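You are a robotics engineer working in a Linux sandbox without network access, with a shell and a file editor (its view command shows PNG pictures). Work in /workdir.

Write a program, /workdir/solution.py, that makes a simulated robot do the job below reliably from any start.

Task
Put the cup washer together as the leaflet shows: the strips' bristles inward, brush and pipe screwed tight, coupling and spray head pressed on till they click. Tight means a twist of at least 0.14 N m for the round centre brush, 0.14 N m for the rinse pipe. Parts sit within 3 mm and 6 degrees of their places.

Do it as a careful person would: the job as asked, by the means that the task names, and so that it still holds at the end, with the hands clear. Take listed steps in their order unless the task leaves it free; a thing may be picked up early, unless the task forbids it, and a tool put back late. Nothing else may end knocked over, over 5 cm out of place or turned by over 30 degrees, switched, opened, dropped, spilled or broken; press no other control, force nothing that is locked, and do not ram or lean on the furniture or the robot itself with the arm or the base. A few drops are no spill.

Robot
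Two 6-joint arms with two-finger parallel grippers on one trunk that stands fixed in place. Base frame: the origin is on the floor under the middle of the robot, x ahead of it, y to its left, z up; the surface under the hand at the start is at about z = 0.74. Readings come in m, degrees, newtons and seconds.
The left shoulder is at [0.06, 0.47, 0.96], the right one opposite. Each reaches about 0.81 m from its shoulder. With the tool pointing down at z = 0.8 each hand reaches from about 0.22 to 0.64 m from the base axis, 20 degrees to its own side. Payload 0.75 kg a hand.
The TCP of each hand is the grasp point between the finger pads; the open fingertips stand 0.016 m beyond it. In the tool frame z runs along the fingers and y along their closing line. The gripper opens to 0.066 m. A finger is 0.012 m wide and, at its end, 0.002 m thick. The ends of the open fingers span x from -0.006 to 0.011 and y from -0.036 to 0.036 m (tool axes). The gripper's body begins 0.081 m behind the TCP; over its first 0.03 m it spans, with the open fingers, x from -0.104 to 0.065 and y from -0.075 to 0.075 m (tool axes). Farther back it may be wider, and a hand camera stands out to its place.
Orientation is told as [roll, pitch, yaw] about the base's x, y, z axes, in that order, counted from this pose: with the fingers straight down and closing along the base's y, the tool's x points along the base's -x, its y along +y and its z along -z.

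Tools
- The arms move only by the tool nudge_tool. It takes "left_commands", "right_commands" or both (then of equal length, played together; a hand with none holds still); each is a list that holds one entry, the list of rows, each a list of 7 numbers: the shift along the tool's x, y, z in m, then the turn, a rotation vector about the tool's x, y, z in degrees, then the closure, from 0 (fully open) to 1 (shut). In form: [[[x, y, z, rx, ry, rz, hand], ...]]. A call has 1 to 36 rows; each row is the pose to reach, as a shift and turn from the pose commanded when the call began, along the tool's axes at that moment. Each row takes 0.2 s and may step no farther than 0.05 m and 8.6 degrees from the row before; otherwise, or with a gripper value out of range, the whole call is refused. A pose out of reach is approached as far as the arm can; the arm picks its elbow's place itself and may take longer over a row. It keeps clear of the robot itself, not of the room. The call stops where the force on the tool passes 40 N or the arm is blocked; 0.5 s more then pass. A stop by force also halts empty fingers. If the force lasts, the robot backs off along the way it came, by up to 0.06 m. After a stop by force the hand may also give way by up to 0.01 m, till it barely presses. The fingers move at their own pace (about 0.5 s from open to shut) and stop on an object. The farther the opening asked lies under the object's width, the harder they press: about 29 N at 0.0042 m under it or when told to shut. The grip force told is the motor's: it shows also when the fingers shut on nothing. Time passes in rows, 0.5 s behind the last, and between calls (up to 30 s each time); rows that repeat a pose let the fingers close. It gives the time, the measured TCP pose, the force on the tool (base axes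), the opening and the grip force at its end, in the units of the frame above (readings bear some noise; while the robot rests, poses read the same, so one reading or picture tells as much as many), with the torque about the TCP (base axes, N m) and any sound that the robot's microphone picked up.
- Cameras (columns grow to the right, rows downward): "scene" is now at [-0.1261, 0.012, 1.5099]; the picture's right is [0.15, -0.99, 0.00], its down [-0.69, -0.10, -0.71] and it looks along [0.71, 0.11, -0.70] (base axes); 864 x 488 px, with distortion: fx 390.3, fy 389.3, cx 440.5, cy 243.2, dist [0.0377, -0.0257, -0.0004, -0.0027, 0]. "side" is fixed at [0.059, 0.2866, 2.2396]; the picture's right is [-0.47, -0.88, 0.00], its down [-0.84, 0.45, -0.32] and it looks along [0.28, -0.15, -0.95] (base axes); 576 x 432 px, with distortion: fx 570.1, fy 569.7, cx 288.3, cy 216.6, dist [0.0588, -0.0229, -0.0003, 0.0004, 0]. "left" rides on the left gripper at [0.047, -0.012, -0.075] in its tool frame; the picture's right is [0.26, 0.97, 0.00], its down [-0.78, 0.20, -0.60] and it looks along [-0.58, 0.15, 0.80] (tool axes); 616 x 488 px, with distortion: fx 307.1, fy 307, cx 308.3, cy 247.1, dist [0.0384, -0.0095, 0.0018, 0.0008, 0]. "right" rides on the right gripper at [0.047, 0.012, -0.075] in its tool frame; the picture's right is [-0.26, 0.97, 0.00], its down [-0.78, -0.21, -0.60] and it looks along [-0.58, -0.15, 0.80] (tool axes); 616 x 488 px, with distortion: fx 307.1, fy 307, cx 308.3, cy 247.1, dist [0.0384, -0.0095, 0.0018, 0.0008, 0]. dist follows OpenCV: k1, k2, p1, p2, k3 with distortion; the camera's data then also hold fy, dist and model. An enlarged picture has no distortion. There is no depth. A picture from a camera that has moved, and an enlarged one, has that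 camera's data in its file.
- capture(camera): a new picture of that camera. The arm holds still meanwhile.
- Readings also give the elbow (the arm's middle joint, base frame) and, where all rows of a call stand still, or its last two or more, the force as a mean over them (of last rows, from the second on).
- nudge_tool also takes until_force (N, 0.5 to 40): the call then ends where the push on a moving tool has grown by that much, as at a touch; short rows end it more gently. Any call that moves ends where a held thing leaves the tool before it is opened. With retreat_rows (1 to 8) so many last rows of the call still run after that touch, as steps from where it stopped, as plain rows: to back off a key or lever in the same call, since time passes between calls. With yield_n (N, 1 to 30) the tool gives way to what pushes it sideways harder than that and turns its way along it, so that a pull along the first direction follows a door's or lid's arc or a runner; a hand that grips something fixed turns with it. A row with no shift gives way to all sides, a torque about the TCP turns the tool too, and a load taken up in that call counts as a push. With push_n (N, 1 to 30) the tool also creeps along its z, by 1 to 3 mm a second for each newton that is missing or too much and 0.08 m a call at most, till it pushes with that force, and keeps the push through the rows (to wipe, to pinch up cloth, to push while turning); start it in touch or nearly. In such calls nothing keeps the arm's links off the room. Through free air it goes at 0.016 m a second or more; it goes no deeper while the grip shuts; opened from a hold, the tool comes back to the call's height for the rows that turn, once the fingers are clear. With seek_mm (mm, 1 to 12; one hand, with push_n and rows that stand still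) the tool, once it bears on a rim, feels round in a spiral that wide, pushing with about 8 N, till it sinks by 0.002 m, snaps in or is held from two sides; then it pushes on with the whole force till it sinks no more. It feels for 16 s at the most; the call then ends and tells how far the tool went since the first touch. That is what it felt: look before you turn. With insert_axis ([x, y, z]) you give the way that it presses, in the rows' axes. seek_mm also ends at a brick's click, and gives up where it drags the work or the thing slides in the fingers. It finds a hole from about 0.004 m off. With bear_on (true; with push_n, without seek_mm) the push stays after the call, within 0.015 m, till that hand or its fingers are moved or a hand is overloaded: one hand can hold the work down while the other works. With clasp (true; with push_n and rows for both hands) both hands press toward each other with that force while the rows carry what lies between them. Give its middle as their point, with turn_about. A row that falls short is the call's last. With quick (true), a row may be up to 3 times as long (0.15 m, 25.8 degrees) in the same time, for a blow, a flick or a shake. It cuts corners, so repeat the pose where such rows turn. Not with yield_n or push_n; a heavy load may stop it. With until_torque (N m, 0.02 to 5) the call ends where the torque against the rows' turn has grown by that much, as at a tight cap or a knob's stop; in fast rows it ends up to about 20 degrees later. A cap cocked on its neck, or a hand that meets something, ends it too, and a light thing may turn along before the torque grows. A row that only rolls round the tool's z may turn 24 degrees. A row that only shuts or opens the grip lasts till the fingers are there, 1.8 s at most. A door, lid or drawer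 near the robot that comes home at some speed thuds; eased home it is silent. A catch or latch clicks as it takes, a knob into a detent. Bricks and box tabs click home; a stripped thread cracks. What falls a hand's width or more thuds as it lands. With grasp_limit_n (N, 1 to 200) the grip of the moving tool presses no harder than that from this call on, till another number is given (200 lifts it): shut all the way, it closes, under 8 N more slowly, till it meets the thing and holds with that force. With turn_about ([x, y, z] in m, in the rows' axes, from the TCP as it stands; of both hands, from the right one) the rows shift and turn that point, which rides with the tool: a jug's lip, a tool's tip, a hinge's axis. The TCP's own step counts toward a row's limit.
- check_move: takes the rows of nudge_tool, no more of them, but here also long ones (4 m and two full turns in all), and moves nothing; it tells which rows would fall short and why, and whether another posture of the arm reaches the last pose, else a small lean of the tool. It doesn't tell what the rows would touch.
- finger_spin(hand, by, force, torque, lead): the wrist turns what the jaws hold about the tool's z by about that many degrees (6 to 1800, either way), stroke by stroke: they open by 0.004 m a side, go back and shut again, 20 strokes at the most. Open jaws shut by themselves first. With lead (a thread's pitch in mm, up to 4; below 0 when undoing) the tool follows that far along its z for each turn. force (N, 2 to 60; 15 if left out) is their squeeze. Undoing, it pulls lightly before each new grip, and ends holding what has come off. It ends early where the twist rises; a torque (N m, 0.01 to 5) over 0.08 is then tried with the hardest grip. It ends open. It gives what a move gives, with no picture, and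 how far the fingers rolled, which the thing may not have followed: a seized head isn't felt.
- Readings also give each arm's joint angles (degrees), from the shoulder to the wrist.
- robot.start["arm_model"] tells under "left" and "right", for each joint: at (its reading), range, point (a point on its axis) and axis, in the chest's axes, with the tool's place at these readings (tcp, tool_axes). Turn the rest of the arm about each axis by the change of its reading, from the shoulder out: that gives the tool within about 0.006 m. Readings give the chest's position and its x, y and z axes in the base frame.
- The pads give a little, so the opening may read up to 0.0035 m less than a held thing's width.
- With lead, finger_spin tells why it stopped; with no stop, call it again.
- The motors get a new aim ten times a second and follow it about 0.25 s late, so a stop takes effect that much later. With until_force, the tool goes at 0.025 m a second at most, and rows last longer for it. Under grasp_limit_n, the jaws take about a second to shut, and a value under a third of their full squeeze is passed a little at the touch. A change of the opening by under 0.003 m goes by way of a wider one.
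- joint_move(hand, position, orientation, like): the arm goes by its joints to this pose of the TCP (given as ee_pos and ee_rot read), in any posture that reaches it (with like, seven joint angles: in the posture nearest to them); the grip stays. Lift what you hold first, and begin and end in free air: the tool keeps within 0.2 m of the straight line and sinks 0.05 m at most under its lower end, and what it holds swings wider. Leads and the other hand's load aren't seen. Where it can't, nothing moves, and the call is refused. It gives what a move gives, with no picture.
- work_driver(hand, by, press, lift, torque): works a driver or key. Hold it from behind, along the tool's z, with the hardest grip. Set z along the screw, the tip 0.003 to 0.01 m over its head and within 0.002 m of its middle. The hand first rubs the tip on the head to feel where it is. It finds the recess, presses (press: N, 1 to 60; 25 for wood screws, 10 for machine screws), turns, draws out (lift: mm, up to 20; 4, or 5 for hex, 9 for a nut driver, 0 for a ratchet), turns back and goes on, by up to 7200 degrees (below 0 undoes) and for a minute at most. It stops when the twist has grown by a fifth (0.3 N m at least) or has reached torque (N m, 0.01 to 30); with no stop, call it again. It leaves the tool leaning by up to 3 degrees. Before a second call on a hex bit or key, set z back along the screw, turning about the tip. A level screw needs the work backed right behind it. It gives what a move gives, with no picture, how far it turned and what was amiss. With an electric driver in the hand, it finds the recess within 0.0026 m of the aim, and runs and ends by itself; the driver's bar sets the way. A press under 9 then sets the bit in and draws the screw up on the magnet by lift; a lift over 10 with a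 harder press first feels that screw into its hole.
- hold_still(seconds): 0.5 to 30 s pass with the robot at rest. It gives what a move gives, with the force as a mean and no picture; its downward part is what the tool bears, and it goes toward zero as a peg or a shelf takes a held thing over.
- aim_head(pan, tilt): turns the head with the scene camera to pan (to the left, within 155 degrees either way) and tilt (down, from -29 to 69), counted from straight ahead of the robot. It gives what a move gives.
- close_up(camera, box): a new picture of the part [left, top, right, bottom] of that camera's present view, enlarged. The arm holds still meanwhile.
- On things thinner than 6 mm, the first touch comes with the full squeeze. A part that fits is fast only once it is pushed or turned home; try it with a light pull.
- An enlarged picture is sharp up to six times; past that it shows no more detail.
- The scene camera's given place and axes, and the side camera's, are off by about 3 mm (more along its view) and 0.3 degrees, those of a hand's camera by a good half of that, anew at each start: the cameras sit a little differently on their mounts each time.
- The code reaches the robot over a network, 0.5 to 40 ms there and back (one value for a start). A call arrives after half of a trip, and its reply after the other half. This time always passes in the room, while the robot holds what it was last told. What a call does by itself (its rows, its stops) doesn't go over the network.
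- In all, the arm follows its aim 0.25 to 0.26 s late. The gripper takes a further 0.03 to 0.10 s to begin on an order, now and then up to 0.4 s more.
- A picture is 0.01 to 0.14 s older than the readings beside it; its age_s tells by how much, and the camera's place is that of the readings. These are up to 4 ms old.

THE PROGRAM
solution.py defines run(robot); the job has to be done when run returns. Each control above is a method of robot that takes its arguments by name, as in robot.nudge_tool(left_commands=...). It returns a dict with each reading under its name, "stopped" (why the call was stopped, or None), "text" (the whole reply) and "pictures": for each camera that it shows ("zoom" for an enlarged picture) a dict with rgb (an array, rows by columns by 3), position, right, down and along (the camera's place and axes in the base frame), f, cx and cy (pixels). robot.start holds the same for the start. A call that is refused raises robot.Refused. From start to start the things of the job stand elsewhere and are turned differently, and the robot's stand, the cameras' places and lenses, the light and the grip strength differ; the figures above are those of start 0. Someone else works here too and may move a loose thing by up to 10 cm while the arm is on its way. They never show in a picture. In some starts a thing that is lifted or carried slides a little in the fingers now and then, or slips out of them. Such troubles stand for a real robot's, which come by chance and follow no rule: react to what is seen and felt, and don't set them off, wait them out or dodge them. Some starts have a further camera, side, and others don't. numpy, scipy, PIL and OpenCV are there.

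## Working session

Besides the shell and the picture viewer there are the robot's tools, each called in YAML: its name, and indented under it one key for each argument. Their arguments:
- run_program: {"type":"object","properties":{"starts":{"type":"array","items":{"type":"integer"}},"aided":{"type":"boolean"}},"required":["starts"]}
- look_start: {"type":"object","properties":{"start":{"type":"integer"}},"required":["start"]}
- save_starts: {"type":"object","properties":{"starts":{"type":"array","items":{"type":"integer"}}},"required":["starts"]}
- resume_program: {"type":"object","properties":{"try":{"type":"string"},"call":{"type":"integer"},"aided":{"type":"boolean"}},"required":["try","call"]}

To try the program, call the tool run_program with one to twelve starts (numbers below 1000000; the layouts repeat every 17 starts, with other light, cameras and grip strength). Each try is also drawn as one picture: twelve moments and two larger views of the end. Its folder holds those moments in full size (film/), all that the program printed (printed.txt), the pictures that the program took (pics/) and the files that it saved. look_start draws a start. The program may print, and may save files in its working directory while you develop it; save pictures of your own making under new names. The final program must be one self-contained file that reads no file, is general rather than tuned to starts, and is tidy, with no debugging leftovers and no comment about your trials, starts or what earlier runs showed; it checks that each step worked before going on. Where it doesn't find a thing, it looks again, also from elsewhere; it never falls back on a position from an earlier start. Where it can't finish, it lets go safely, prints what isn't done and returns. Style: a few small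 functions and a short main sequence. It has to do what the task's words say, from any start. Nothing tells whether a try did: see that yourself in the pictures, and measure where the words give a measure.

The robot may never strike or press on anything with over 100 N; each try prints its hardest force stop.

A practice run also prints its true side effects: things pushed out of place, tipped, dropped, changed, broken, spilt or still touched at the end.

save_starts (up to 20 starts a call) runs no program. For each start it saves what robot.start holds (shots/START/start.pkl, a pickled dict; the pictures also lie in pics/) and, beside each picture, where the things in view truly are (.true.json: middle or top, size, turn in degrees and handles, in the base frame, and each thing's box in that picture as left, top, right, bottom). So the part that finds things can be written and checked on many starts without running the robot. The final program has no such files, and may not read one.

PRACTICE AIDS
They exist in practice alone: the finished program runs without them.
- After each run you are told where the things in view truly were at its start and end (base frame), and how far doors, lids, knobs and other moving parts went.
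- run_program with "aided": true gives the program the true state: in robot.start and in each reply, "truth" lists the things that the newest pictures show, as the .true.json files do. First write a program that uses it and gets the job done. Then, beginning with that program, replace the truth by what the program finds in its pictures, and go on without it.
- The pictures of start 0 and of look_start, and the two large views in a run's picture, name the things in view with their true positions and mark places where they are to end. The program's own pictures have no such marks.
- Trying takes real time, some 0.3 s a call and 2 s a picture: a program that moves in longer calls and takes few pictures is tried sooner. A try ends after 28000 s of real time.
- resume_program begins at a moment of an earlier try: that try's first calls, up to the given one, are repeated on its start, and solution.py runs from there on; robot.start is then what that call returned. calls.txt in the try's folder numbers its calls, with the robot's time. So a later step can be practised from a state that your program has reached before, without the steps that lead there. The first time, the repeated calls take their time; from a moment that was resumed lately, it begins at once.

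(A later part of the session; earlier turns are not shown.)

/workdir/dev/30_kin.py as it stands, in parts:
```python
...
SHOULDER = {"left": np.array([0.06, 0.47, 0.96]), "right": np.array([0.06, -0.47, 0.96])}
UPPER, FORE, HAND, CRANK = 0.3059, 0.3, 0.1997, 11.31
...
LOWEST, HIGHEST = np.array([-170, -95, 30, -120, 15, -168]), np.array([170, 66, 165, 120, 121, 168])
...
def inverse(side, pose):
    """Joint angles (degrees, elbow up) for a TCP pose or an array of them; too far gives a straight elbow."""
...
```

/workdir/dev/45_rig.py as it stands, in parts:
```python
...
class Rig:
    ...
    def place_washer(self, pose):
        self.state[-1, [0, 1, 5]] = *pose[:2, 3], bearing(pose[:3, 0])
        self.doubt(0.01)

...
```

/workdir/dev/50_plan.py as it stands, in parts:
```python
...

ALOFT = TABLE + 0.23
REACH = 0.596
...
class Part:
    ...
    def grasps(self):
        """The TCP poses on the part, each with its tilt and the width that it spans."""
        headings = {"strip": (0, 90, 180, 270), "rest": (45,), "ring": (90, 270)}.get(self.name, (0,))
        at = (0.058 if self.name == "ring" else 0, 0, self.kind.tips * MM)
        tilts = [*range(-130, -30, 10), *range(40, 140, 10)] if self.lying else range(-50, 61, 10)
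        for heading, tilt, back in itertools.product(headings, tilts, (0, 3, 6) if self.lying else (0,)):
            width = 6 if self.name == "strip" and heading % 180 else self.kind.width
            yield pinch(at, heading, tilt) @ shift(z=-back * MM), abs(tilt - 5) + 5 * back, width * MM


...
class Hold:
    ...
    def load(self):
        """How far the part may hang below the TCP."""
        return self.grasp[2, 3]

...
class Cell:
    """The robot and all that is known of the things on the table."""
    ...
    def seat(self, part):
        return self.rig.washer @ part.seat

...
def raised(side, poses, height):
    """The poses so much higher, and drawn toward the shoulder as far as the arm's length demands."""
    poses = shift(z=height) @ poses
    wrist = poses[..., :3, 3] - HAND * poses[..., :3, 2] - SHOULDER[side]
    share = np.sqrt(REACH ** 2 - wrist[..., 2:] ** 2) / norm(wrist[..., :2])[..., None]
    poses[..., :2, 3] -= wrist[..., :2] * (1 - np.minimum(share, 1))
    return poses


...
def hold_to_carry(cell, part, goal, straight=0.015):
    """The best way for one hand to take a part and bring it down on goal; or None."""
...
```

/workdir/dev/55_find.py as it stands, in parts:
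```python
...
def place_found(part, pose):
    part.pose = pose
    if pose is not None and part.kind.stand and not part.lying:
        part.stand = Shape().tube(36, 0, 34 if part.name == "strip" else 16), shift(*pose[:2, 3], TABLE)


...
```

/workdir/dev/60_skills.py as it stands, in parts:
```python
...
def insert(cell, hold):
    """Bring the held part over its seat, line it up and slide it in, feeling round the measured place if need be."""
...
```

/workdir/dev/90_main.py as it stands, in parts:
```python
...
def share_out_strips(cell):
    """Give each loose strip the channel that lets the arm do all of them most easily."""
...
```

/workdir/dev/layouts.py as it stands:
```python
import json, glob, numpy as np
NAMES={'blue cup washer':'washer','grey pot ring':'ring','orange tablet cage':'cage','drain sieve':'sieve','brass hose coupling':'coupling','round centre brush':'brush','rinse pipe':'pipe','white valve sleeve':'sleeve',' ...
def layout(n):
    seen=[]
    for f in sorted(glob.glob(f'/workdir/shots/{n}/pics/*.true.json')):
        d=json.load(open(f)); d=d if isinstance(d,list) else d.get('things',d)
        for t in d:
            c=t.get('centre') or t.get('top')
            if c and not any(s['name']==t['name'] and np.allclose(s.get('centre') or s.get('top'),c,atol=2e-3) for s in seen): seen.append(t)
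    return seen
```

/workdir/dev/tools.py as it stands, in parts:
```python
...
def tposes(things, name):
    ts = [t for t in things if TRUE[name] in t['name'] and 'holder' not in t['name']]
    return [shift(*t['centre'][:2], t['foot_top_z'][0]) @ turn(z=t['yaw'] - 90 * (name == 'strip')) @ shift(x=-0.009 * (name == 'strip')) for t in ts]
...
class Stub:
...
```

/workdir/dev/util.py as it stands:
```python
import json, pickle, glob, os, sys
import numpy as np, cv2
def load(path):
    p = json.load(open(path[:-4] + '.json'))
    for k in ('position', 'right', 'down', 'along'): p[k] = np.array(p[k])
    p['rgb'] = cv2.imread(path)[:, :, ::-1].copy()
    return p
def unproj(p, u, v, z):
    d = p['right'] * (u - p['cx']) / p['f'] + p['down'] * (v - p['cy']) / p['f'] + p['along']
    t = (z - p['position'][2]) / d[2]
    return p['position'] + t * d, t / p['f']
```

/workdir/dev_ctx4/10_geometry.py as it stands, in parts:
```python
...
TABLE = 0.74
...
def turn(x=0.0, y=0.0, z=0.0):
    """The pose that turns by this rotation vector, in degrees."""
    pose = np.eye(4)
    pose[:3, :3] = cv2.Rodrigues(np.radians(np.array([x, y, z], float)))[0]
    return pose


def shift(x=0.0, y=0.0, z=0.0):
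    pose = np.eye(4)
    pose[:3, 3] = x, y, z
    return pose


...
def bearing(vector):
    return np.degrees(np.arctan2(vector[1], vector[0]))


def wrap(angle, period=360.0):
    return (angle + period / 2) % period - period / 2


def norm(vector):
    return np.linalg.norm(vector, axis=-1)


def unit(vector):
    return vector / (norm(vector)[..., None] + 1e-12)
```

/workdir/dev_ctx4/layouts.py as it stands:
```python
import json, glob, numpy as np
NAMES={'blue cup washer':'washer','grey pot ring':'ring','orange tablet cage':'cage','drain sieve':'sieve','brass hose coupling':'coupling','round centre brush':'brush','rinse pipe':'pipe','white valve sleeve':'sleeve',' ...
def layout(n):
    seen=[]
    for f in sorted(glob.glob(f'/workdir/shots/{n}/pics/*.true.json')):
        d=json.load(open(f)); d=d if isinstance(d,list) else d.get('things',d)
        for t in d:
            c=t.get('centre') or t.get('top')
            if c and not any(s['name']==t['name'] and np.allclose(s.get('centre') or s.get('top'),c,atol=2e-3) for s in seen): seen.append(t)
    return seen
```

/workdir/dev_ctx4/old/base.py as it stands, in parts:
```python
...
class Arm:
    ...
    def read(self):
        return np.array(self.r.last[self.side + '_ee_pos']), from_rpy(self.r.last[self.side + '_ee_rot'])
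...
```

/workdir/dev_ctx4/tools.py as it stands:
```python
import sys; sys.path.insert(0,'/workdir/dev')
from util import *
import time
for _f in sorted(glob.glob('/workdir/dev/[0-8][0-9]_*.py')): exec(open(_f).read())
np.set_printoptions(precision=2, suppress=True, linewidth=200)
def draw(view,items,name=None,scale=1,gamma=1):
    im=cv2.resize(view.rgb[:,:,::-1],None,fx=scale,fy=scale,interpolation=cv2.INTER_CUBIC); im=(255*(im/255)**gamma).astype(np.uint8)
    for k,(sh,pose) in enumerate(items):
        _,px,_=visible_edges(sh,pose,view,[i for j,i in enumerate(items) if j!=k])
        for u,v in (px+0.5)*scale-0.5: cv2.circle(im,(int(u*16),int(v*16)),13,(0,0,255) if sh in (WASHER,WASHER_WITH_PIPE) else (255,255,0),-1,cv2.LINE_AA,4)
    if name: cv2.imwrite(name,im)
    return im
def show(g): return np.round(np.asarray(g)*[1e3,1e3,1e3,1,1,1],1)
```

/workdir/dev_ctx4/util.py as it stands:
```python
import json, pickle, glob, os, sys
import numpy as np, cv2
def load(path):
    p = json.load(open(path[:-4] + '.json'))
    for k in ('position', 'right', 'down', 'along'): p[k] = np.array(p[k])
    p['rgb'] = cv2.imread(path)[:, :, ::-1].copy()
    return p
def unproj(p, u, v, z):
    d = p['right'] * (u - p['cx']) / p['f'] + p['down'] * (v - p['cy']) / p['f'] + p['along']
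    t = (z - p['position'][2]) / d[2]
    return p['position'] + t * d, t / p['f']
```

```bash
cd /workdir; export OMP_NUM_THREADS=1 OPENBLAS_NUM_THREADS=1; (timeout 550 python3 dev/mock.py 0 1 2 3 4 5 6 7 > /tmp/m0 2>&1 &  timeout 550 python3 dev/mock.py 8 10 11 12 13 14 15 16 > /tmp/m1 2>&1; wait); cat /tmp/m0 /tmp/m1
```

```text
0 26s pot 0.45,0.16 yaw -122: <bossL10 8cm 4d> cagL30 sieR20 couL0 [head>0.28,-0.16] <couplingR0 10cm 25d> <couplingR0 10cm 18d> <couplingR10 2cm -5d> <couplingR10 2cm 3d> <bossL10 10cm -1d> bruR40 <couplingR0 8cm 4d> strL20 strL20 strL10 strL0 rinL0 pipR10 nut sleR30 resR20 heaR20
1 13s pot 0.39,0.08 yaw -78: [coupling>0.27,0.03] [ring>0.48,0.30] <nippleR0 8cm 5d> cagL0 sieR0 couR20 bruR40 strL10 strL20 strL20 strL40 rinL0 pipR0 nut sleR30 resR10 heaR20
2 39s pot 0.45,-0.05 yaw 126: [cage>0.28,0.16] [coupling>0.57,0.26] [head>0.27,-0.04] <bossL20 10cm 23d> <nippleL0 8cm 13d> <nippleL0 2cm 0d> cagL10 sieR30 couL0 bruR20 [ring>0.34,0.42] <bossL10 6cm -8d> <couplingL0 10cm -17d> strL0 strL10 strL20 strL10 rinL0 <bossL10 6cm -1d> <couplingL0 12cm 20d> pipR20 nut sleR30 resR50 heaL10
3 14s pot 0.42,0.10 yaw -110: [sieve>0.26,0.04] [coupling>0.26,0.10] <socketR20 12cm -22d> <socketR20 4cm -4d> <nippleR0 2cm 5d> cagR10 sieR10 couR20 bruR50 strL20 strL10 strL0 strL10 rinL0 pipR0 nut sleL40 resR10 heaR0
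4 7s pot 0.40,0.09 yaw -107: [coupling>0.30,-0.18] <socketR20 12cm -18d> cagR10 sieR20 couR0 bruR40 strL10 strL10 strL0 strL20 rinL0 pipR0 nut sleR40 resR10 heaR30
5 11s pot 0.40,0.09 yaw -99: [sieve>0.29,-0.18] [coupling>0.26,0.03] [head>0.26,0.09] <socketR20 12cm -14d> cagL40 sieR0 couR10 bruR40 strL10 strL20 strL10 strL10 rinL0 pipR10 nut sleR40 resR10 heaR20
6 19s pot 0.40,0.08 yaw -101: [cage>0.26,0.13] [sieve>0.26,-0.27] [sleeve>0.34,-0.28] [head>0.47,-0.26] <socketR30 8cm -2d> <socketR20 12cm 9d> <nippleR0 8cm 8d> cagL10 sieR10 couL30 bruR40 strL10 strL10 strL10 strL20 rinL0 pipR0 nut sleR30 resR10 heaR0
7 31s pot 0.39,0.09 yaw -97: [sieve>0.29,0.21] <socketL20 12cm 15d> cagR40 sieL0 couR0 [sleeve>0.54,-0.22] [rest>0.58,-0.12] <couplingR0 12cm 30d> <bossR10 8cm 16d> <bossR10 12cm 17d> <couplingR0 8cm 11d> <couplingR0 12cm 6d> bruR40 strL0 strL10 strL20 strL30 rinL0 pipR10 nut sleR30 resR20 heaR0
8 15s pot 0.38,0.12 yaw -82: [cage>0.29,0.28] [coupling>0.27,-0.03] [rest>0.39,-0.20] <socketL20 12cm 3d> cagL10 sieL20 couR10 bruR50 strL10 strL10 strL0 strL10 rinL0 pipR0 nut sleR30 resR10 heaR10
10 28s pot 0.57,-0.01 yaw -129: [coupling>0.40,0.21] <bossL20 10cm 7d> <bossL10 2cm -2d> [cage>0.38,-0.05] cagL20 sieR40 couL10 FAIL(no hand can move the brush) strL40 strL40 FAIL(no hand can move the strip) FAIL(no hand can move the strip) rinL30 <bossL20 10cm 25d> <couplingR0 8cm 18d> <bossR10 4cm 5d> pipR20 nut FAIL(no hand can move the sleeve) resR10 heaR0
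11 23s pot 0.40,0.09 yaw -86: <bossL10 8cm 6d> cagR40 sieL0 couL0 [sleeve>0.27,-0.28] [rest>0.64,-0.30] [head>0.56,-0.26] <couplingR0 12cm 28d> <bossR10 12cm 23d> <couplingR0 10cm 23d> <couplingR0 12cm 15d> <couplingR0 6cm 2d> bruR40 strL20 strL20 strL10 strL10 rinL0 pipR20 nut sleR30 resR20 heaR10
12 38s pot 0.48,0.07 yaw 172: [sleeve>0.39,0.20] <bossL20 12cm 0d> cagR40 sieR30 couL0 [ring>0.39,0.40] [sleeve>0.46,0.28] <bossL10 4cm -10d> <couplingL0 10cm -25d> bruR40 [ring>0.46,0.44] <bossL10 6cm -9d> strL30 strL10 strL20 strL20 <couplingL0 8cm 18d> <couplingL0 12cm 30d> rinL0 pipR20 nut sleL30 resR30 heaR20
13 25s pot 0.37,-0.09 yaw 103: [cage>0.26,-0.16] <bossL30 12cm 23d> <bossL10 12cm 29d> <nippleL0 6cm 1d> cagL30 [sieve>0.27,-0.09] sieL10 [coupling>0.26,-0.08] couL10 bruR30 strL0 strL10 strL20 strL10 <bossL10 10cm 1d> rinL0 <couplingL0 6cm 8d> pipR10 nut sleR30 resR10 heaR10
14 16s pot 0.39,0.10 yaw -96: [cage>0.26,0.01] [sieve>0.29,-0.18] [coupling>0.26,0.07] <socketR20 6cm -10d> <socketR20 6cm 1d> cagR10 sieR0 couR10 bruR40 strL20 strL10 strL10 strL30 rinL0 pipR0 nut sleR30 resR10 heaR0
15 17s pot 0.36,0.06 yaw -68: [cage>0.29,-0.15] [sieve>0.32,-0.23] [coupling>0.26,-0.05] <socketR30 10cm -22d> <bossR30 6cm -13d> <bossR20 8cm -19d> <socketR20 6cm -12d> cagR10 sieR0 couR0 bruR30 strL20 FAIL(no hand can move the strip) FAIL(no hand can move the strip) strL30 rinL0 pipR10 NONUT sleR30 resR10 heaR0
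16 18s pot 0.33,0.14 yaw -87: [sieve>0.38,-0.24] [coupling>0.36,-0.12] <nippleL30 6cm 7d> <nippleL20 2cm -3d> <socketL20 8cm 1d> <bossR10 2cm -1d> <socketR20 4cm -4d> <bossR10 2cm -2d> cagL20 sieR0 couR20 bruL40 strL0 strL10 strL10 strL10 rinL0 pipR0 nut sleR30 resR10 heaR0
```

```bash
cd /workdir && cat > /tmp/t2.py <<'E'
import sys; sys.path.insert(0,'/workdir/dev')
from tools import *
for n in map(int, sys.argv[1:]):
    things = layout(n); cell = Cell(Stub(n))
    for name in ('strip', 'brush'):
        for part, pose in zip([p for p in cell.parts if p.name == name], tposes(things, name)): place_found(part, pose)
    strips = [p for p in cell.parts if p.name == 'strip']; brush = cell.parts[3]
    print(n, 'rack', np.array([norm((p.pose[:3, 3] - SHOULDER['left'])[:2]) for p in strips]), 'face', [round(wrap(bearing(p.pose[:3, 0]) - bearing(SHOULDER['left'] - p.pose[:3, 3]))) for p in strips], end=' ')
    for yaw in (-90, -112, -135):
        out = ''
        for d in (0.42, 0.46, 0.49, 0.52, 0.55, 0.58):
            cell.rig.place_washer(shift(0.06 + d * 0.68, 0.47 - d * 0.733) @ turn(z=yaw) @ shift(x=0.066)); share_out_strips(cell)
            out += str(sum(hold_to_carry(cell, p, cell.seat(p), 0.13) is not None for p in strips))
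        print(out, end=' ')
    out = ''
    for d in (0.64, 0.67, 0.70, 0.73):
        cell.rig.place_washer(shift(0.06 + d * 0.5, -0.47 + d * 0.866) @ turn(z=-90) @ shift(x=0.066)); h = hold_to_carry(cell, brush, cell.seat(brush), 0.1225)
        out += f' {np.degrees(np.arccos(-h.grasp[2, 2])):.0f}{h.arm.side[0]}' if h else ' -'
    print('brush', out, flush=True)
E
export OMP_NUM_THREADS=1 OPENBLAS_NUM_THREADS=1; (python3 /tmp/t2.py 0 1 3 5 6 > /tmp/m0 & python3 /tmp/t2.py 7 10 11 12 15 > /tmp/m1; wait); cat /tmp/m0 /tmp/m1
```

```text
0 rack [0.6  0.58 0.57 0.56] face [-24, -19, -14, -9] 444444 444444 444444 brush  40r 40r 50l 50l
1 rack [0.58 0.6  0.63 0.66] face [23, 27, 32, 36] 444443 444433 444333 brush  40r 40r 50r 60r
3 rack [0.56 0.55 0.55 0.54] face [-15, -10, -4, 1] 444444 444444 444444 brush  40r 40r 50r 60r
5 rack [0.57 0.57 0.57 0.57] face [-5, 0, 5, 10] 444444 444444 444444 brush  40r 40r 50r 60r
6 rack [0.55 0.56 0.57 0.59] face [8, 14, 19, 23] 444444 444444 444444 brush  40r 40r 50r 60r
7 rack [0.53 0.56 0.59 0.63] face [29, 34, 38, 42] 444443 444444 444444 brush  40r 40r 50r 60r
10 rack [0.54 0.55 0.56 0.58] face [6, 12, 17, 22] 444444 444444 444444 brush  40r 40r 50r 60r
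11 rack [0.56 0.57 0.57 0.59] face [1, 6, 11, 16] 444444 444444 444444 brush  40r 40r 50r 60r
12 rack [0.58 0.58 0.58 0.59] face [-5, 0, 5, 10] 444444 444444 444244 brush  40r 40r 50r 60r
15 rack [0.62 0.62 0.63 0.64] face [3, 7, 12, 17] 333321 333322 422222 brush  40r 40r 50r 60r
```

```bash
cd /workdir && python3 - <<'E'
import pickle
s=pickle.load(open('shots/0/start.pkl','rb')); m=s['arm_model']['left']
print([j['range'] for j in (m['joints'] if 'joints' in m else m) if isinstance(j,dict)])
def sub(path, old, new, count=1):
    s = open(path).read(); assert old in s, (path, old); open(path, 'w').write(s.replace(old, new, count))
sub('dev/50_plan.py', '''    """The poses so much higher, and drawn toward the shoulder as far as the arm's length demands."""
    poses = shift(z=height) @ poses
    wrist = poses[..., :3, 3] - HAND * poses[..., :3, 2] - SHOULDER[side]
    share = np.sqrt(REACH ** 2 - wrist[..., 2:] ** 2) / norm(wrist[..., :2])[..., None]
    poses[..., :2, 3] -= wrist[..., :2] * (1 - np.minimum(share, 1))
    return poses''', '''    """The poses so much higher, and drawn toward the shoulder as far as the arm's length and the wrist's bend demand."""
    poses = shift(z=height) @ poses
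    wrist = poses[..., :3, 3] - HAND * poses[..., :3, 2] - SHOULDER[side]
    inward, span = unit(wrist[..., :2]), norm(wrist[..., :2])[..., None]
    poses[..., :2, 3] -= inward * (span - np.sqrt(REACH ** 2 - wrist[..., 2:] ** 2)).clip(0)
    for _ in range(12):
        bent = inverse(side, poses)[..., 4:5] > HIGHEST[4] - 0.1
        if not bent.any():
            break
        poses[..., :2, 3] -= 0.008 * inward * bent
    return poses''')
sub('dev/50_plan.py', '''if self.lying else range(-50, 61, 10)''', '''if self.lying else range(-50, 61, 10)
        tilts = range(-35, 36, 5) if self.name == "strip" and not self.lying else tilts''')
sub('dev/50_plan.py', 'ALOFT = TABLE + 0.23', 'ALOFT = TABLE + 0.22')
E
export OMP_NUM_THREADS=1 OPENBLAS_NUM_THREADS=1; (python3 /tmp/t2.py 1 12 > /tmp/m0 & python3 /tmp/t2.py 15 7 > /tmp/m1; wait); cat /tmp/m0 /tmp/m1
```

```text
[]
1 rack [0.58 0.6  0.63 0.66] face [23, 27, 32, 36] 444433 444433 444443 brush  40r 40r 50r 60r
12 rack [0.58 0.58 0.58 0.59] face [-5, 0, 5, 10] 444444 444444 444444 brush  40r 40r 50r 60r
15 rack [0.62 0.62 0.63 0.64] face [3, 7, 12, 17] 444311 444421 444422 brush  40r 40r 50r 60r
7 rack [0.53 0.56 0.59 0.63] face [29, 34, 38, 42] 444444 444444 444444 brush  40r 40r 50r 60r
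```

```bash
cd /workdir; ls dev; wc -l dev/[0-9]*.py
```

```text
10_geometry.py
20_fit.py
25_shapes.py
30_kin.py
40_arm.py
45_rig.py
50_plan.py
55_find.py
60_skills.py
70_fasten.py
75_tow.py
90_main.py
build.sh
calib.py
colours.py
layouts.py
log.py
mock.py
mont.py
names.py
old
plot.py
plot_layouts.py
shownotes.py
stiff.py
t_detect.py
t_find.py
t_parts.py
tools.py
util.py
   71 dev/10_geometry.py
  265 dev/20_fit.py
   67 dev/25_shapes.py
   66 dev/30_kin.py
   96 dev/40_arm.py
   90 dev/45_rig.py
  280 dev/50_plan.py
  223 dev/55_find.py
  217 dev/60_skills.py
  100 dev/70_fasten.py
  195 dev/75_tow.py
  116 dev/90_main.py
 1786 total
```

```bash
cd /workdir; cat dev/10_geometry.py dev/20_fit.py
```

```text
"""Assemble the cup washer as its leaflet shows."""
import itertools
from dataclasses import dataclass

import cv2
import numpy as np
from scipy.spatial import ConvexHull
from scipy.spatial.transform import Rotation

MM = 0.001
TABLE = 0.74
UP = np.array([0.0, 0.0, 1.0])


# ---------------------------------------------------------------- poses (4 x 4 matrices)

def turn(x=0.0, y=0.0, z=0.0):
    """The pose that turns by this rotation vector, in degrees."""
    pose = np.eye(4)
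    pose[:3, :3] = cv2.Rodrigues(np.radians(np.array([x, y, z], float)))[0]
    return pose


def shift(x=0.0, y=0.0, z=0.0):
    pose = np.eye(4)
    pose[:3, 3] = x, y, z
    return pose


def inv(pose):
    out = np.eye(4)
    out[:3, :3] = pose[:3, :3].T
    out[:3, 3] = -out[:3, :3] @ pose[:3, 3]
    return out


def apply(pose, points):
    return np.asarray(points) @ pose[:3, :3].T + pose[:3, 3]


def rotvec(pose):
    return Rotation.from_matrix(pose[:3, :3]).as_rotvec(degrees=True)


def twist(step, pivot):
    """The motion that turns by step[3:] degrees about pivot and shifts by step[:3]."""
    return shift(*(pivot + step[:3])) @ turn(*step[3:]) @ shift(*-pivot)


def gap(start, end, pivot=None):
    """The step, in base axes and about pivot, whose twist leads from one pose to another."""
    pivot, motion = start[:3, 3] if pivot is None else pivot, end @ inv(start)
    return np.r_[apply(motion, pivot) - pivot, rotvec(motion)]


def bearing(vector):
    return np.degrees(np.arctan2(vector[1], vector[0]))


def wrap(angle, period=360.0):
    return (angle + period / 2) % period - period / 2


def norm(vector):
    return np.linalg.norm(vector, axis=-1)


def unit(vector):
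    return vector / (norm(vector)[..., None] + 1e-12)


# ---------------------------------------------------------------- shapes, and fitting them to pictures

class Shape:
    """Edges and solids of a thing in its own frame. The builders take millimetres."""

    def __init__(self):
        self.samples = np.zeros((0, 10))
        self.tubes, self.hulls, self.clouds = [], [], []

    def _edge(self, points, tangents, radius, facing):
        for r in sorted({radius, -radius}):
            rows = np.c_[points * MM, tangents, 0 * points + facing, np.full(len(points), r * MM)]
            self.samples = np.vstack([self.samples, rows])
        return self

    def circle(self, r, z, at=(0, 0), cut=0.0, rounded=False):
        """A level rim with a chamfer or a rounding: cut is above zero for an upper rim, below zero for a lower one."""
        rim = ring_of(24 + 6 * round(r / 4))
        along, facing = np.cross(UP, rim), unit(rim + np.sign(cut) * UP)
        if rounded:
            return self._edge((r - abs(cut)) * rim + (*at, z - cut), along, abs(cut), facing)
        self._edge(r * rim + (*at, z - cut), along, 0, facing * (cut > 0))
        return self._edge((r - abs(cut)) * rim + (*at, z), along, 0, facing * (cut < 0)) if cut else self

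    def line(self, start, end, radius=0.0, facing=(0, 0, 0)):
        """A straight edge; with a radius, the outlines of a rod, or of its quarter that faces one way."""
        way = np.subtract(end, start, dtype=float)
        count = int(2 + 2 * np.sqrt(norm(way)))
        points = start + np.outer((np.arange(count) + 0.5) / count, way)
        return self._edge(points, np.tile(unit(way), (count, 1)), radius, unit(np.array(facing, float)))

    def tube(self, r, low, high, at=(0, 0), bore=0.0):
        self.tubes.append(np.array([*at, r, bore, low, high]) * MM)
        self.clouds.append(np.vstack([r * ring_of(24) + (*at, z) for z in (low, high)]) * MM)
        return self

    def drum(self, r, low, high, at=(0, 0), bore=0.0, top=0.0, foot=0.0, rounded=False):
        """A tube with its outlines and rims; top and foot are the cuts of its rims."""
        self.tube(r - top / 3, low + foot / 3, high - top / 3, at, bore)
        self.line((*at, low + foot + 0.5), (*at, high - top - 0.5), r)
        self.circle(r, low, at, -foot).circle(r, high, at, top, rounded)
        return self.circle(bore, high, at) if bore else self

    def hull(self, corners):
        self.clouds.append(np.array(corners) * MM)
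        self.hulls.append(np.unique(ConvexHull(self.clouds[-1]).equations.round(6), axis=0))
        return self

    def box(self, low, high, place=np.eye(4), edges=False):
        corners = apply(place, list(itertools.product(*zip(low, high))))
        for a, b in itertools.combinations(range(8 * edges), 2):
            if a ^ b in (1, 2, 4):
                self.line(corners[a], corners[b])
        return self.hull(corners)

    def corners(self, pose=np.eye(4)):
        return apply(pose, np.vstack(self.clouds))

    def outline(self, eye):
        """Points and tangents of all edges as they would be seen from eye, and which of them exist from there."""
        points, tangents, facing, radius = np.split(self.samples, (3, 6, 9), axis=1)
        across = unit(np.cross(tangents, eye - points))
        toward = np.cross(across, tangents)
        sine = radius / np.maximum(np.abs(((eye - points) * toward).sum(1, keepdims=True)), 2 * np.abs(radius) + 1e-6)
        bulge = radius * (across * np.sqrt(1 - sine ** 2) + toward * sine)
        shown = np.where(radius == 0, unit(eye - points), unit(bulge) - 0.68 * facing)
        return points + bulge, tangents, (shown * facing).sum(1) >= 0

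    def hides(self, points, eye):
        """Which points lie behind the solids, seen from eye."""
        way, far = unit(eye - points) + 1e-9, norm(eye - points)
        depth = np.zeros(len(points))
        for x, y, r, bore, low, high in self.tubes:
            ends = np.sort((np.array([low, high]) - points[:, 2:]) / way[:, 2:], 1).clip(0, far[:, None])
            offset, flat = points[:, :2] - (x, y), (way[:, :2] ** 2).sum(1)
            middle = -(offset * way[:, :2]).sum(1) / flat
            for radius, sign in ((r - 0.2 * MM, 1), (bore and bore + 0.2 * MM, -1)):
                half = np.sqrt(np.maximum(middle ** 2 - ((offset ** 2).sum(1) - radius ** 2) / flat, 0))
                depth += sign * (np.minimum(ends[:, 1], middle + half) - np.maximum(ends[:, 0], middle - half)).clip(0)
        for planes in self.hulls:
            slope = way @ planes[:, :3].T
            cross = -(points @ planes[:, :3].T + planes[:, 3] + 0.1 * MM) / slope
            leave = np.minimum(np.where(slope > 0, cross, np.inf).min(1), far)
            depth += (leave - np.where(slope < 0, cross, 0).max(1).clip(0)).clip(0)
        return depth > 1.2 * MM

    def distance(self, points):
        """About how far the points are from the solids; below zero inside."""
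        nearest = np.full(points.shape[:-1], np.inf)
        for x, y, r, bore, low, high in self.tubes:
            radial = norm(points[..., :2] - (x, y))
            sideways = np.maximum(radial - r, bore - radial if bore else -1)
            nearest = np.minimum(nearest, np.maximum(sideways, np.maximum(low - points[..., 2], points[..., 2] - high)))
        for planes in self.hulls:
            nearest = np.minimum(nearest, (points @ planes[:, :3].T + planes[:, 3]).max(-1))
        return nearest


def ring_of(count):
    angles = np.linspace(0, 2 * np.pi, count, endpoint=False)
    return np.c_[np.cos(angles), np.sin(angles), 0 * angles]


class View:
    """An enlarged picture, its camera's pose (x right, y down, z along) and the (shape, pose) pairs in the way."""

    def __init__(self, picture):
        self.f, self.centre = picture["f"], np.array([picture["cx"], picture["cy"]])
        self.rgb = np.ascontiguousarray(picture["rgb"], np.uint8)
        self.size = np.array(self.rgb.shape[1::-1])
        self.pose = shift(*picture["position"])
        self.pose[:3, :3] = Rotation.from_matrix(np.c_[picture["right"], picture["down"], picture["along"]]).as_matrix()
        self.name, self.given, self.doubt, self.hand, self._blurred, self._slants = None, self.pose, None, None, {}, {}

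    def project(self, points):
        local = apply(inv(self.pose), points)
        return self.f * local[..., :2] / np.maximum(local[..., 2:], 1e-3) + self.centre

    def slopes(self, points):
        """How the pixels of the points change as these move."""
        local = apply(inv(self.pose), points)[:, :, None]
        return (self.pose[:3, :2].T - local[:, :2] / local[:, 2:] * self.pose[:3, 2]) * self.f / local[:, 2:]

    def on_plane(self, pixels, z):
        flat = (np.asarray(pixels, float) - self.centre) / self.f
        rays, eye = flat @ self.pose[:3, :2].T + self.pose[:3, 2], self.pose[:3, 3]
        return eye + rays * (z - eye[2]) / np.minimum(rays[..., 2:], -1e-3)

    def frames(self, pixels, margin=5):
        return ((pixels > margin) & (pixels < self.size - 1 - margin)).all(-1)

    def shows(self, points, bodies=()):
        """Which points are in the picture and hidden neither by the bodies nor by the camera's own hand."""
        seen = self.frames(self.project(points))
        for shape, pose in (*bodies, *([(self.hand[0], self.pose @ self.hand[1])] if self.hand else [])):
            seen[seen] = ~shape.hides(apply(inv(pose), points[seen]), apply(inv(pose), self.pose[:3, 3]))
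        return seen

    def silhouette(self, shape, pose, shrink=1):
        mask = np.zeros(self.size[::-1] // shrink, np.uint8)
        for cloud in shape.clouds:
            pixels = np.clip(self.project(apply(pose, cloud)) / shrink, -9999, 9999)
            cv2.fillConvexPoly(mask, cv2.convexHull(pixels.round().astype(np.int32)), 1)
        return mask

    def blurred(self, blur):
        if blur not in self._blurred:
            self._blurred[blur] = cv2.GaussianBlur(self.rgb.astype(np.float32), (0, 0), blur)
        return self._blurred[blur]

    def agreement(self, pixels, normals, blur=1.0):
        """Near 1 where a clear edge with that normal lies, about 0 on plain or patterned ground."""
        if blur not in self._slants:
            dy, dx = np.gradient(np.sqrt(self.blurred(1.0) + 15), axis=(0, 1))
            slant = np.dstack([(dx * dx - dy * dy).sum(-1), 2 * (dx * dy).sum(-1)])
            slant = slant / ((dx * dx + dy * dy).sum(-1, keepdims=True) + 0.02)
            self._slants[blur] = cv2.GaussianBlur(slant, (0, 0), blur - 0.5)
        x, y = np.moveaxis(normals, -1, 0)
        return (sample(self._slants[blur], pixels) * np.stack([x * x - y * y, 2 * x * y], -1)).sum(-1) * self.frames(pixels)

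    def contrast(self, pixels, normals, blur):
        """How sharply the colour changes across the normals, between 0 and 1."""
        reach = normals * max(blur, 0.8)
        a, b = sample(self.blurred(blur), pixels + reach), sample(self.blurred(blur), pixels - reach)
        step = norm(a - b) / np.sqrt(norm(a + b) + 60)
        return step / (step + 1.0)


def sample(image, pixels):
    """The image's values at a table of pixels."""
    return cv2.remap(image, pixels.astype(np.float32), None, cv2.INTER_LINEAR, borderMode=cv2.BORDER_REPLICATE)


def visible_edges(shape, pose, view, others=()):
    """Places, pixels and picture normals of the shape's edges that the view shows."""
    points, tangents, keep = shape.outline(apply(inv(pose), view.pose[:3, 3]))
    points, tangents = apply(pose, points), tangents @ pose[:3, :3].T
    keep[keep] = view.shows(points[keep], ((shape, pose), *others))
    pixels = view.project(points[keep])
    along = unit(view.project(points[keep] + tangents[keep] * 1e-4) - pixels)
    return points[keep], pixels, along[:, ::-1] * (1, -1)


def edge_offsets(view, pixels, normals, spread):
    """How far along its normal each edge is found in the picture, and with what weight."""
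    blur = float(np.clip(round(spread / 3), 0.7, 2))
    steps = np.arange(-2.5 * spread - 1.5, 2.5 * spread + 1.6, blur * 0.7)
    rows = pixels[:, None] + steps[:, None] * normals[:, None]
    side = normals[:, None, ::-1] * (1.5, -1.5) * blur
    power = sum(view.contrast(rows + k * side, normals[:, None], blur) for k in (-1, 0, 1)) / 3
    before, here, after = power[:, :-2], power[:, 1:-1], power[:, 2:]
    peaks = steps[1:-1] + (steps[1] - steps[0]) * (after - before) / (2 * np.maximum(2 * here - before - after, 1e-6))
    weight = ((here > before) & (here >= after)) * here ** 3 * np.exp(-0.5 * (peaks / spread) ** 2)
    total = weight.sum(1)
    return (weight * peaks).sum(1) / (total + 1e-9), total / (total + 0.015)


def doubt_of(sigmas, axes=np.eye(3)):
    """The covariance of a step that is uncertain by so many millimetres along and degrees about the axes."""
    basis = np.kron(np.eye(2), axes)
    return basis * np.maximum(np.multiply(sigmas, [MM] * 3 + [1] * 3), 1e-6) ** 2 @ basis.T


def repivot(doubt, offset):
    """The covariance of a step, told about a pivot that lies elsewhere by offset."""
    change = np.eye(6)
    change[:3, 3:] = np.radians(np.cross(np.eye(3), offset)).T
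    return change @ doubt @ change.T


@dataclass
class Fit:
    pose: np.ndarray
    share: float  # of the visible edges that were found
    doubt: np.ndarray


def fit(shape, pose, view, doubt, pivot, others=(), prior=None, spreads=(8, 6, 4, 3, 2, 1.5, 1.5)):
    """Move the shape till its edges lie on those in the view; doubt tells how far, about pivot, it may be from prior."""
    prior = pose if prior is None else prior
    state, stiffness = gap(prior, pose, pivot), np.linalg.inv(doubt)
    for spread in spreads:
        points, pixels, normals = visible_edges(shape, pose, view, others)
        if len(points) == 0:
            return Fit(prior, 0.0, doubt)
        offsets, found = edge_offsets(view, pixels, normals, spread)
        slope = np.einsum("ni,nij->nj", normals, view.slopes(points))
        jacobian = np.c_[slope, np.radians(np.cross(points - pivot - state[:3], slope))]
        weight = found / (1 + (offsets / spread) ** 2) / (spread ** 2 * (1 + len(points) / 60))
        matrix = stiffness + jacobian.T @ (jacobian * weight[:, None])
        state = state + np.linalg.solve(matrix, jacobian.T @ (offsets * weight) - stiffness @ state)
        pose = twist(state, pivot) @ prior
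    matches = 0.4 * found * (np.abs(offsets) < spread) + 0.6 * view.agreement(pixels[None], normals[None])[0]
    return Fit(pose, matches.sum() / max(len(points), 30), np.linalg.inv(matrix))


def best_shifts(view, pixels, normals, reach):
    """The two shifts in the picture, up to reach pixels, at which some edges match best."""
    pick = np.linspace(0, len(pixels) - 1, min(len(pixels), 200)).astype(int)
    steps = np.linspace(-reach, reach, 41)
    grid, blur = np.stack(np.meshgrid(steps, steps), -1).reshape(-1, 2), 2.0 if reach > 30 else 1.0
    spots = pixels[pick] + grid[:, None]
    across = view.contrast(spots, normals[pick][None], blur)
    along = view.contrast(spots, normals[pick][None, :, ::-1] * (1, -1), blur)
    score = ((across - 0.7 * along) * view.frames(spots)).mean(1)
    best = grid[score.argmax()]
    return best, grid[np.where(norm(grid - best) < 8, -1, score).argmax()]


def search(shape, prior, view, doubt, pivot, others=()):
    """Fit a shape from its prior pose and, unless that finds most edges, from other likely poses too."""
    fits, points = [fit(shape, prior, view, doubt, pivot, others)], visible_edges(shape, prior, view, others)[0]
    if fits[0].share < 0.65 and len(points) > 10:
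        middle = points.mean(0)
        local, slopes, ray = repivot(doubt, middle - pivot), view.slopes(middle[None])[0], unit(middle - view.pose[:3, 3])
        blur, roll = slopes @ local[:3, :3] @ slopes.T + 4 * np.eye(2), np.sqrt(ray @ local[3:, 3:] @ ray)
        for angle in (0, -0.7 * roll, 0.7 * roll) if roll > 1.5 else (0,):
            rolled = twist(np.r_[0, 0, 0, angle * ray], middle) @ prior
            _, pixels, normals = visible_edges(shape, rolled, view, others)
            for step in best_shifts(view, pixels, normals, 15 + 1.5 * np.sqrt(blur.max())) if len(pixels) else ():
                guess = twist(local[:, :3] @ slopes.T @ np.linalg.solve(blur, step), middle) @ rolled
                fits.append(fit(shape, guess, view, doubt, pivot, others, prior))
    return max(fits, key=lambda result: result.share)
```

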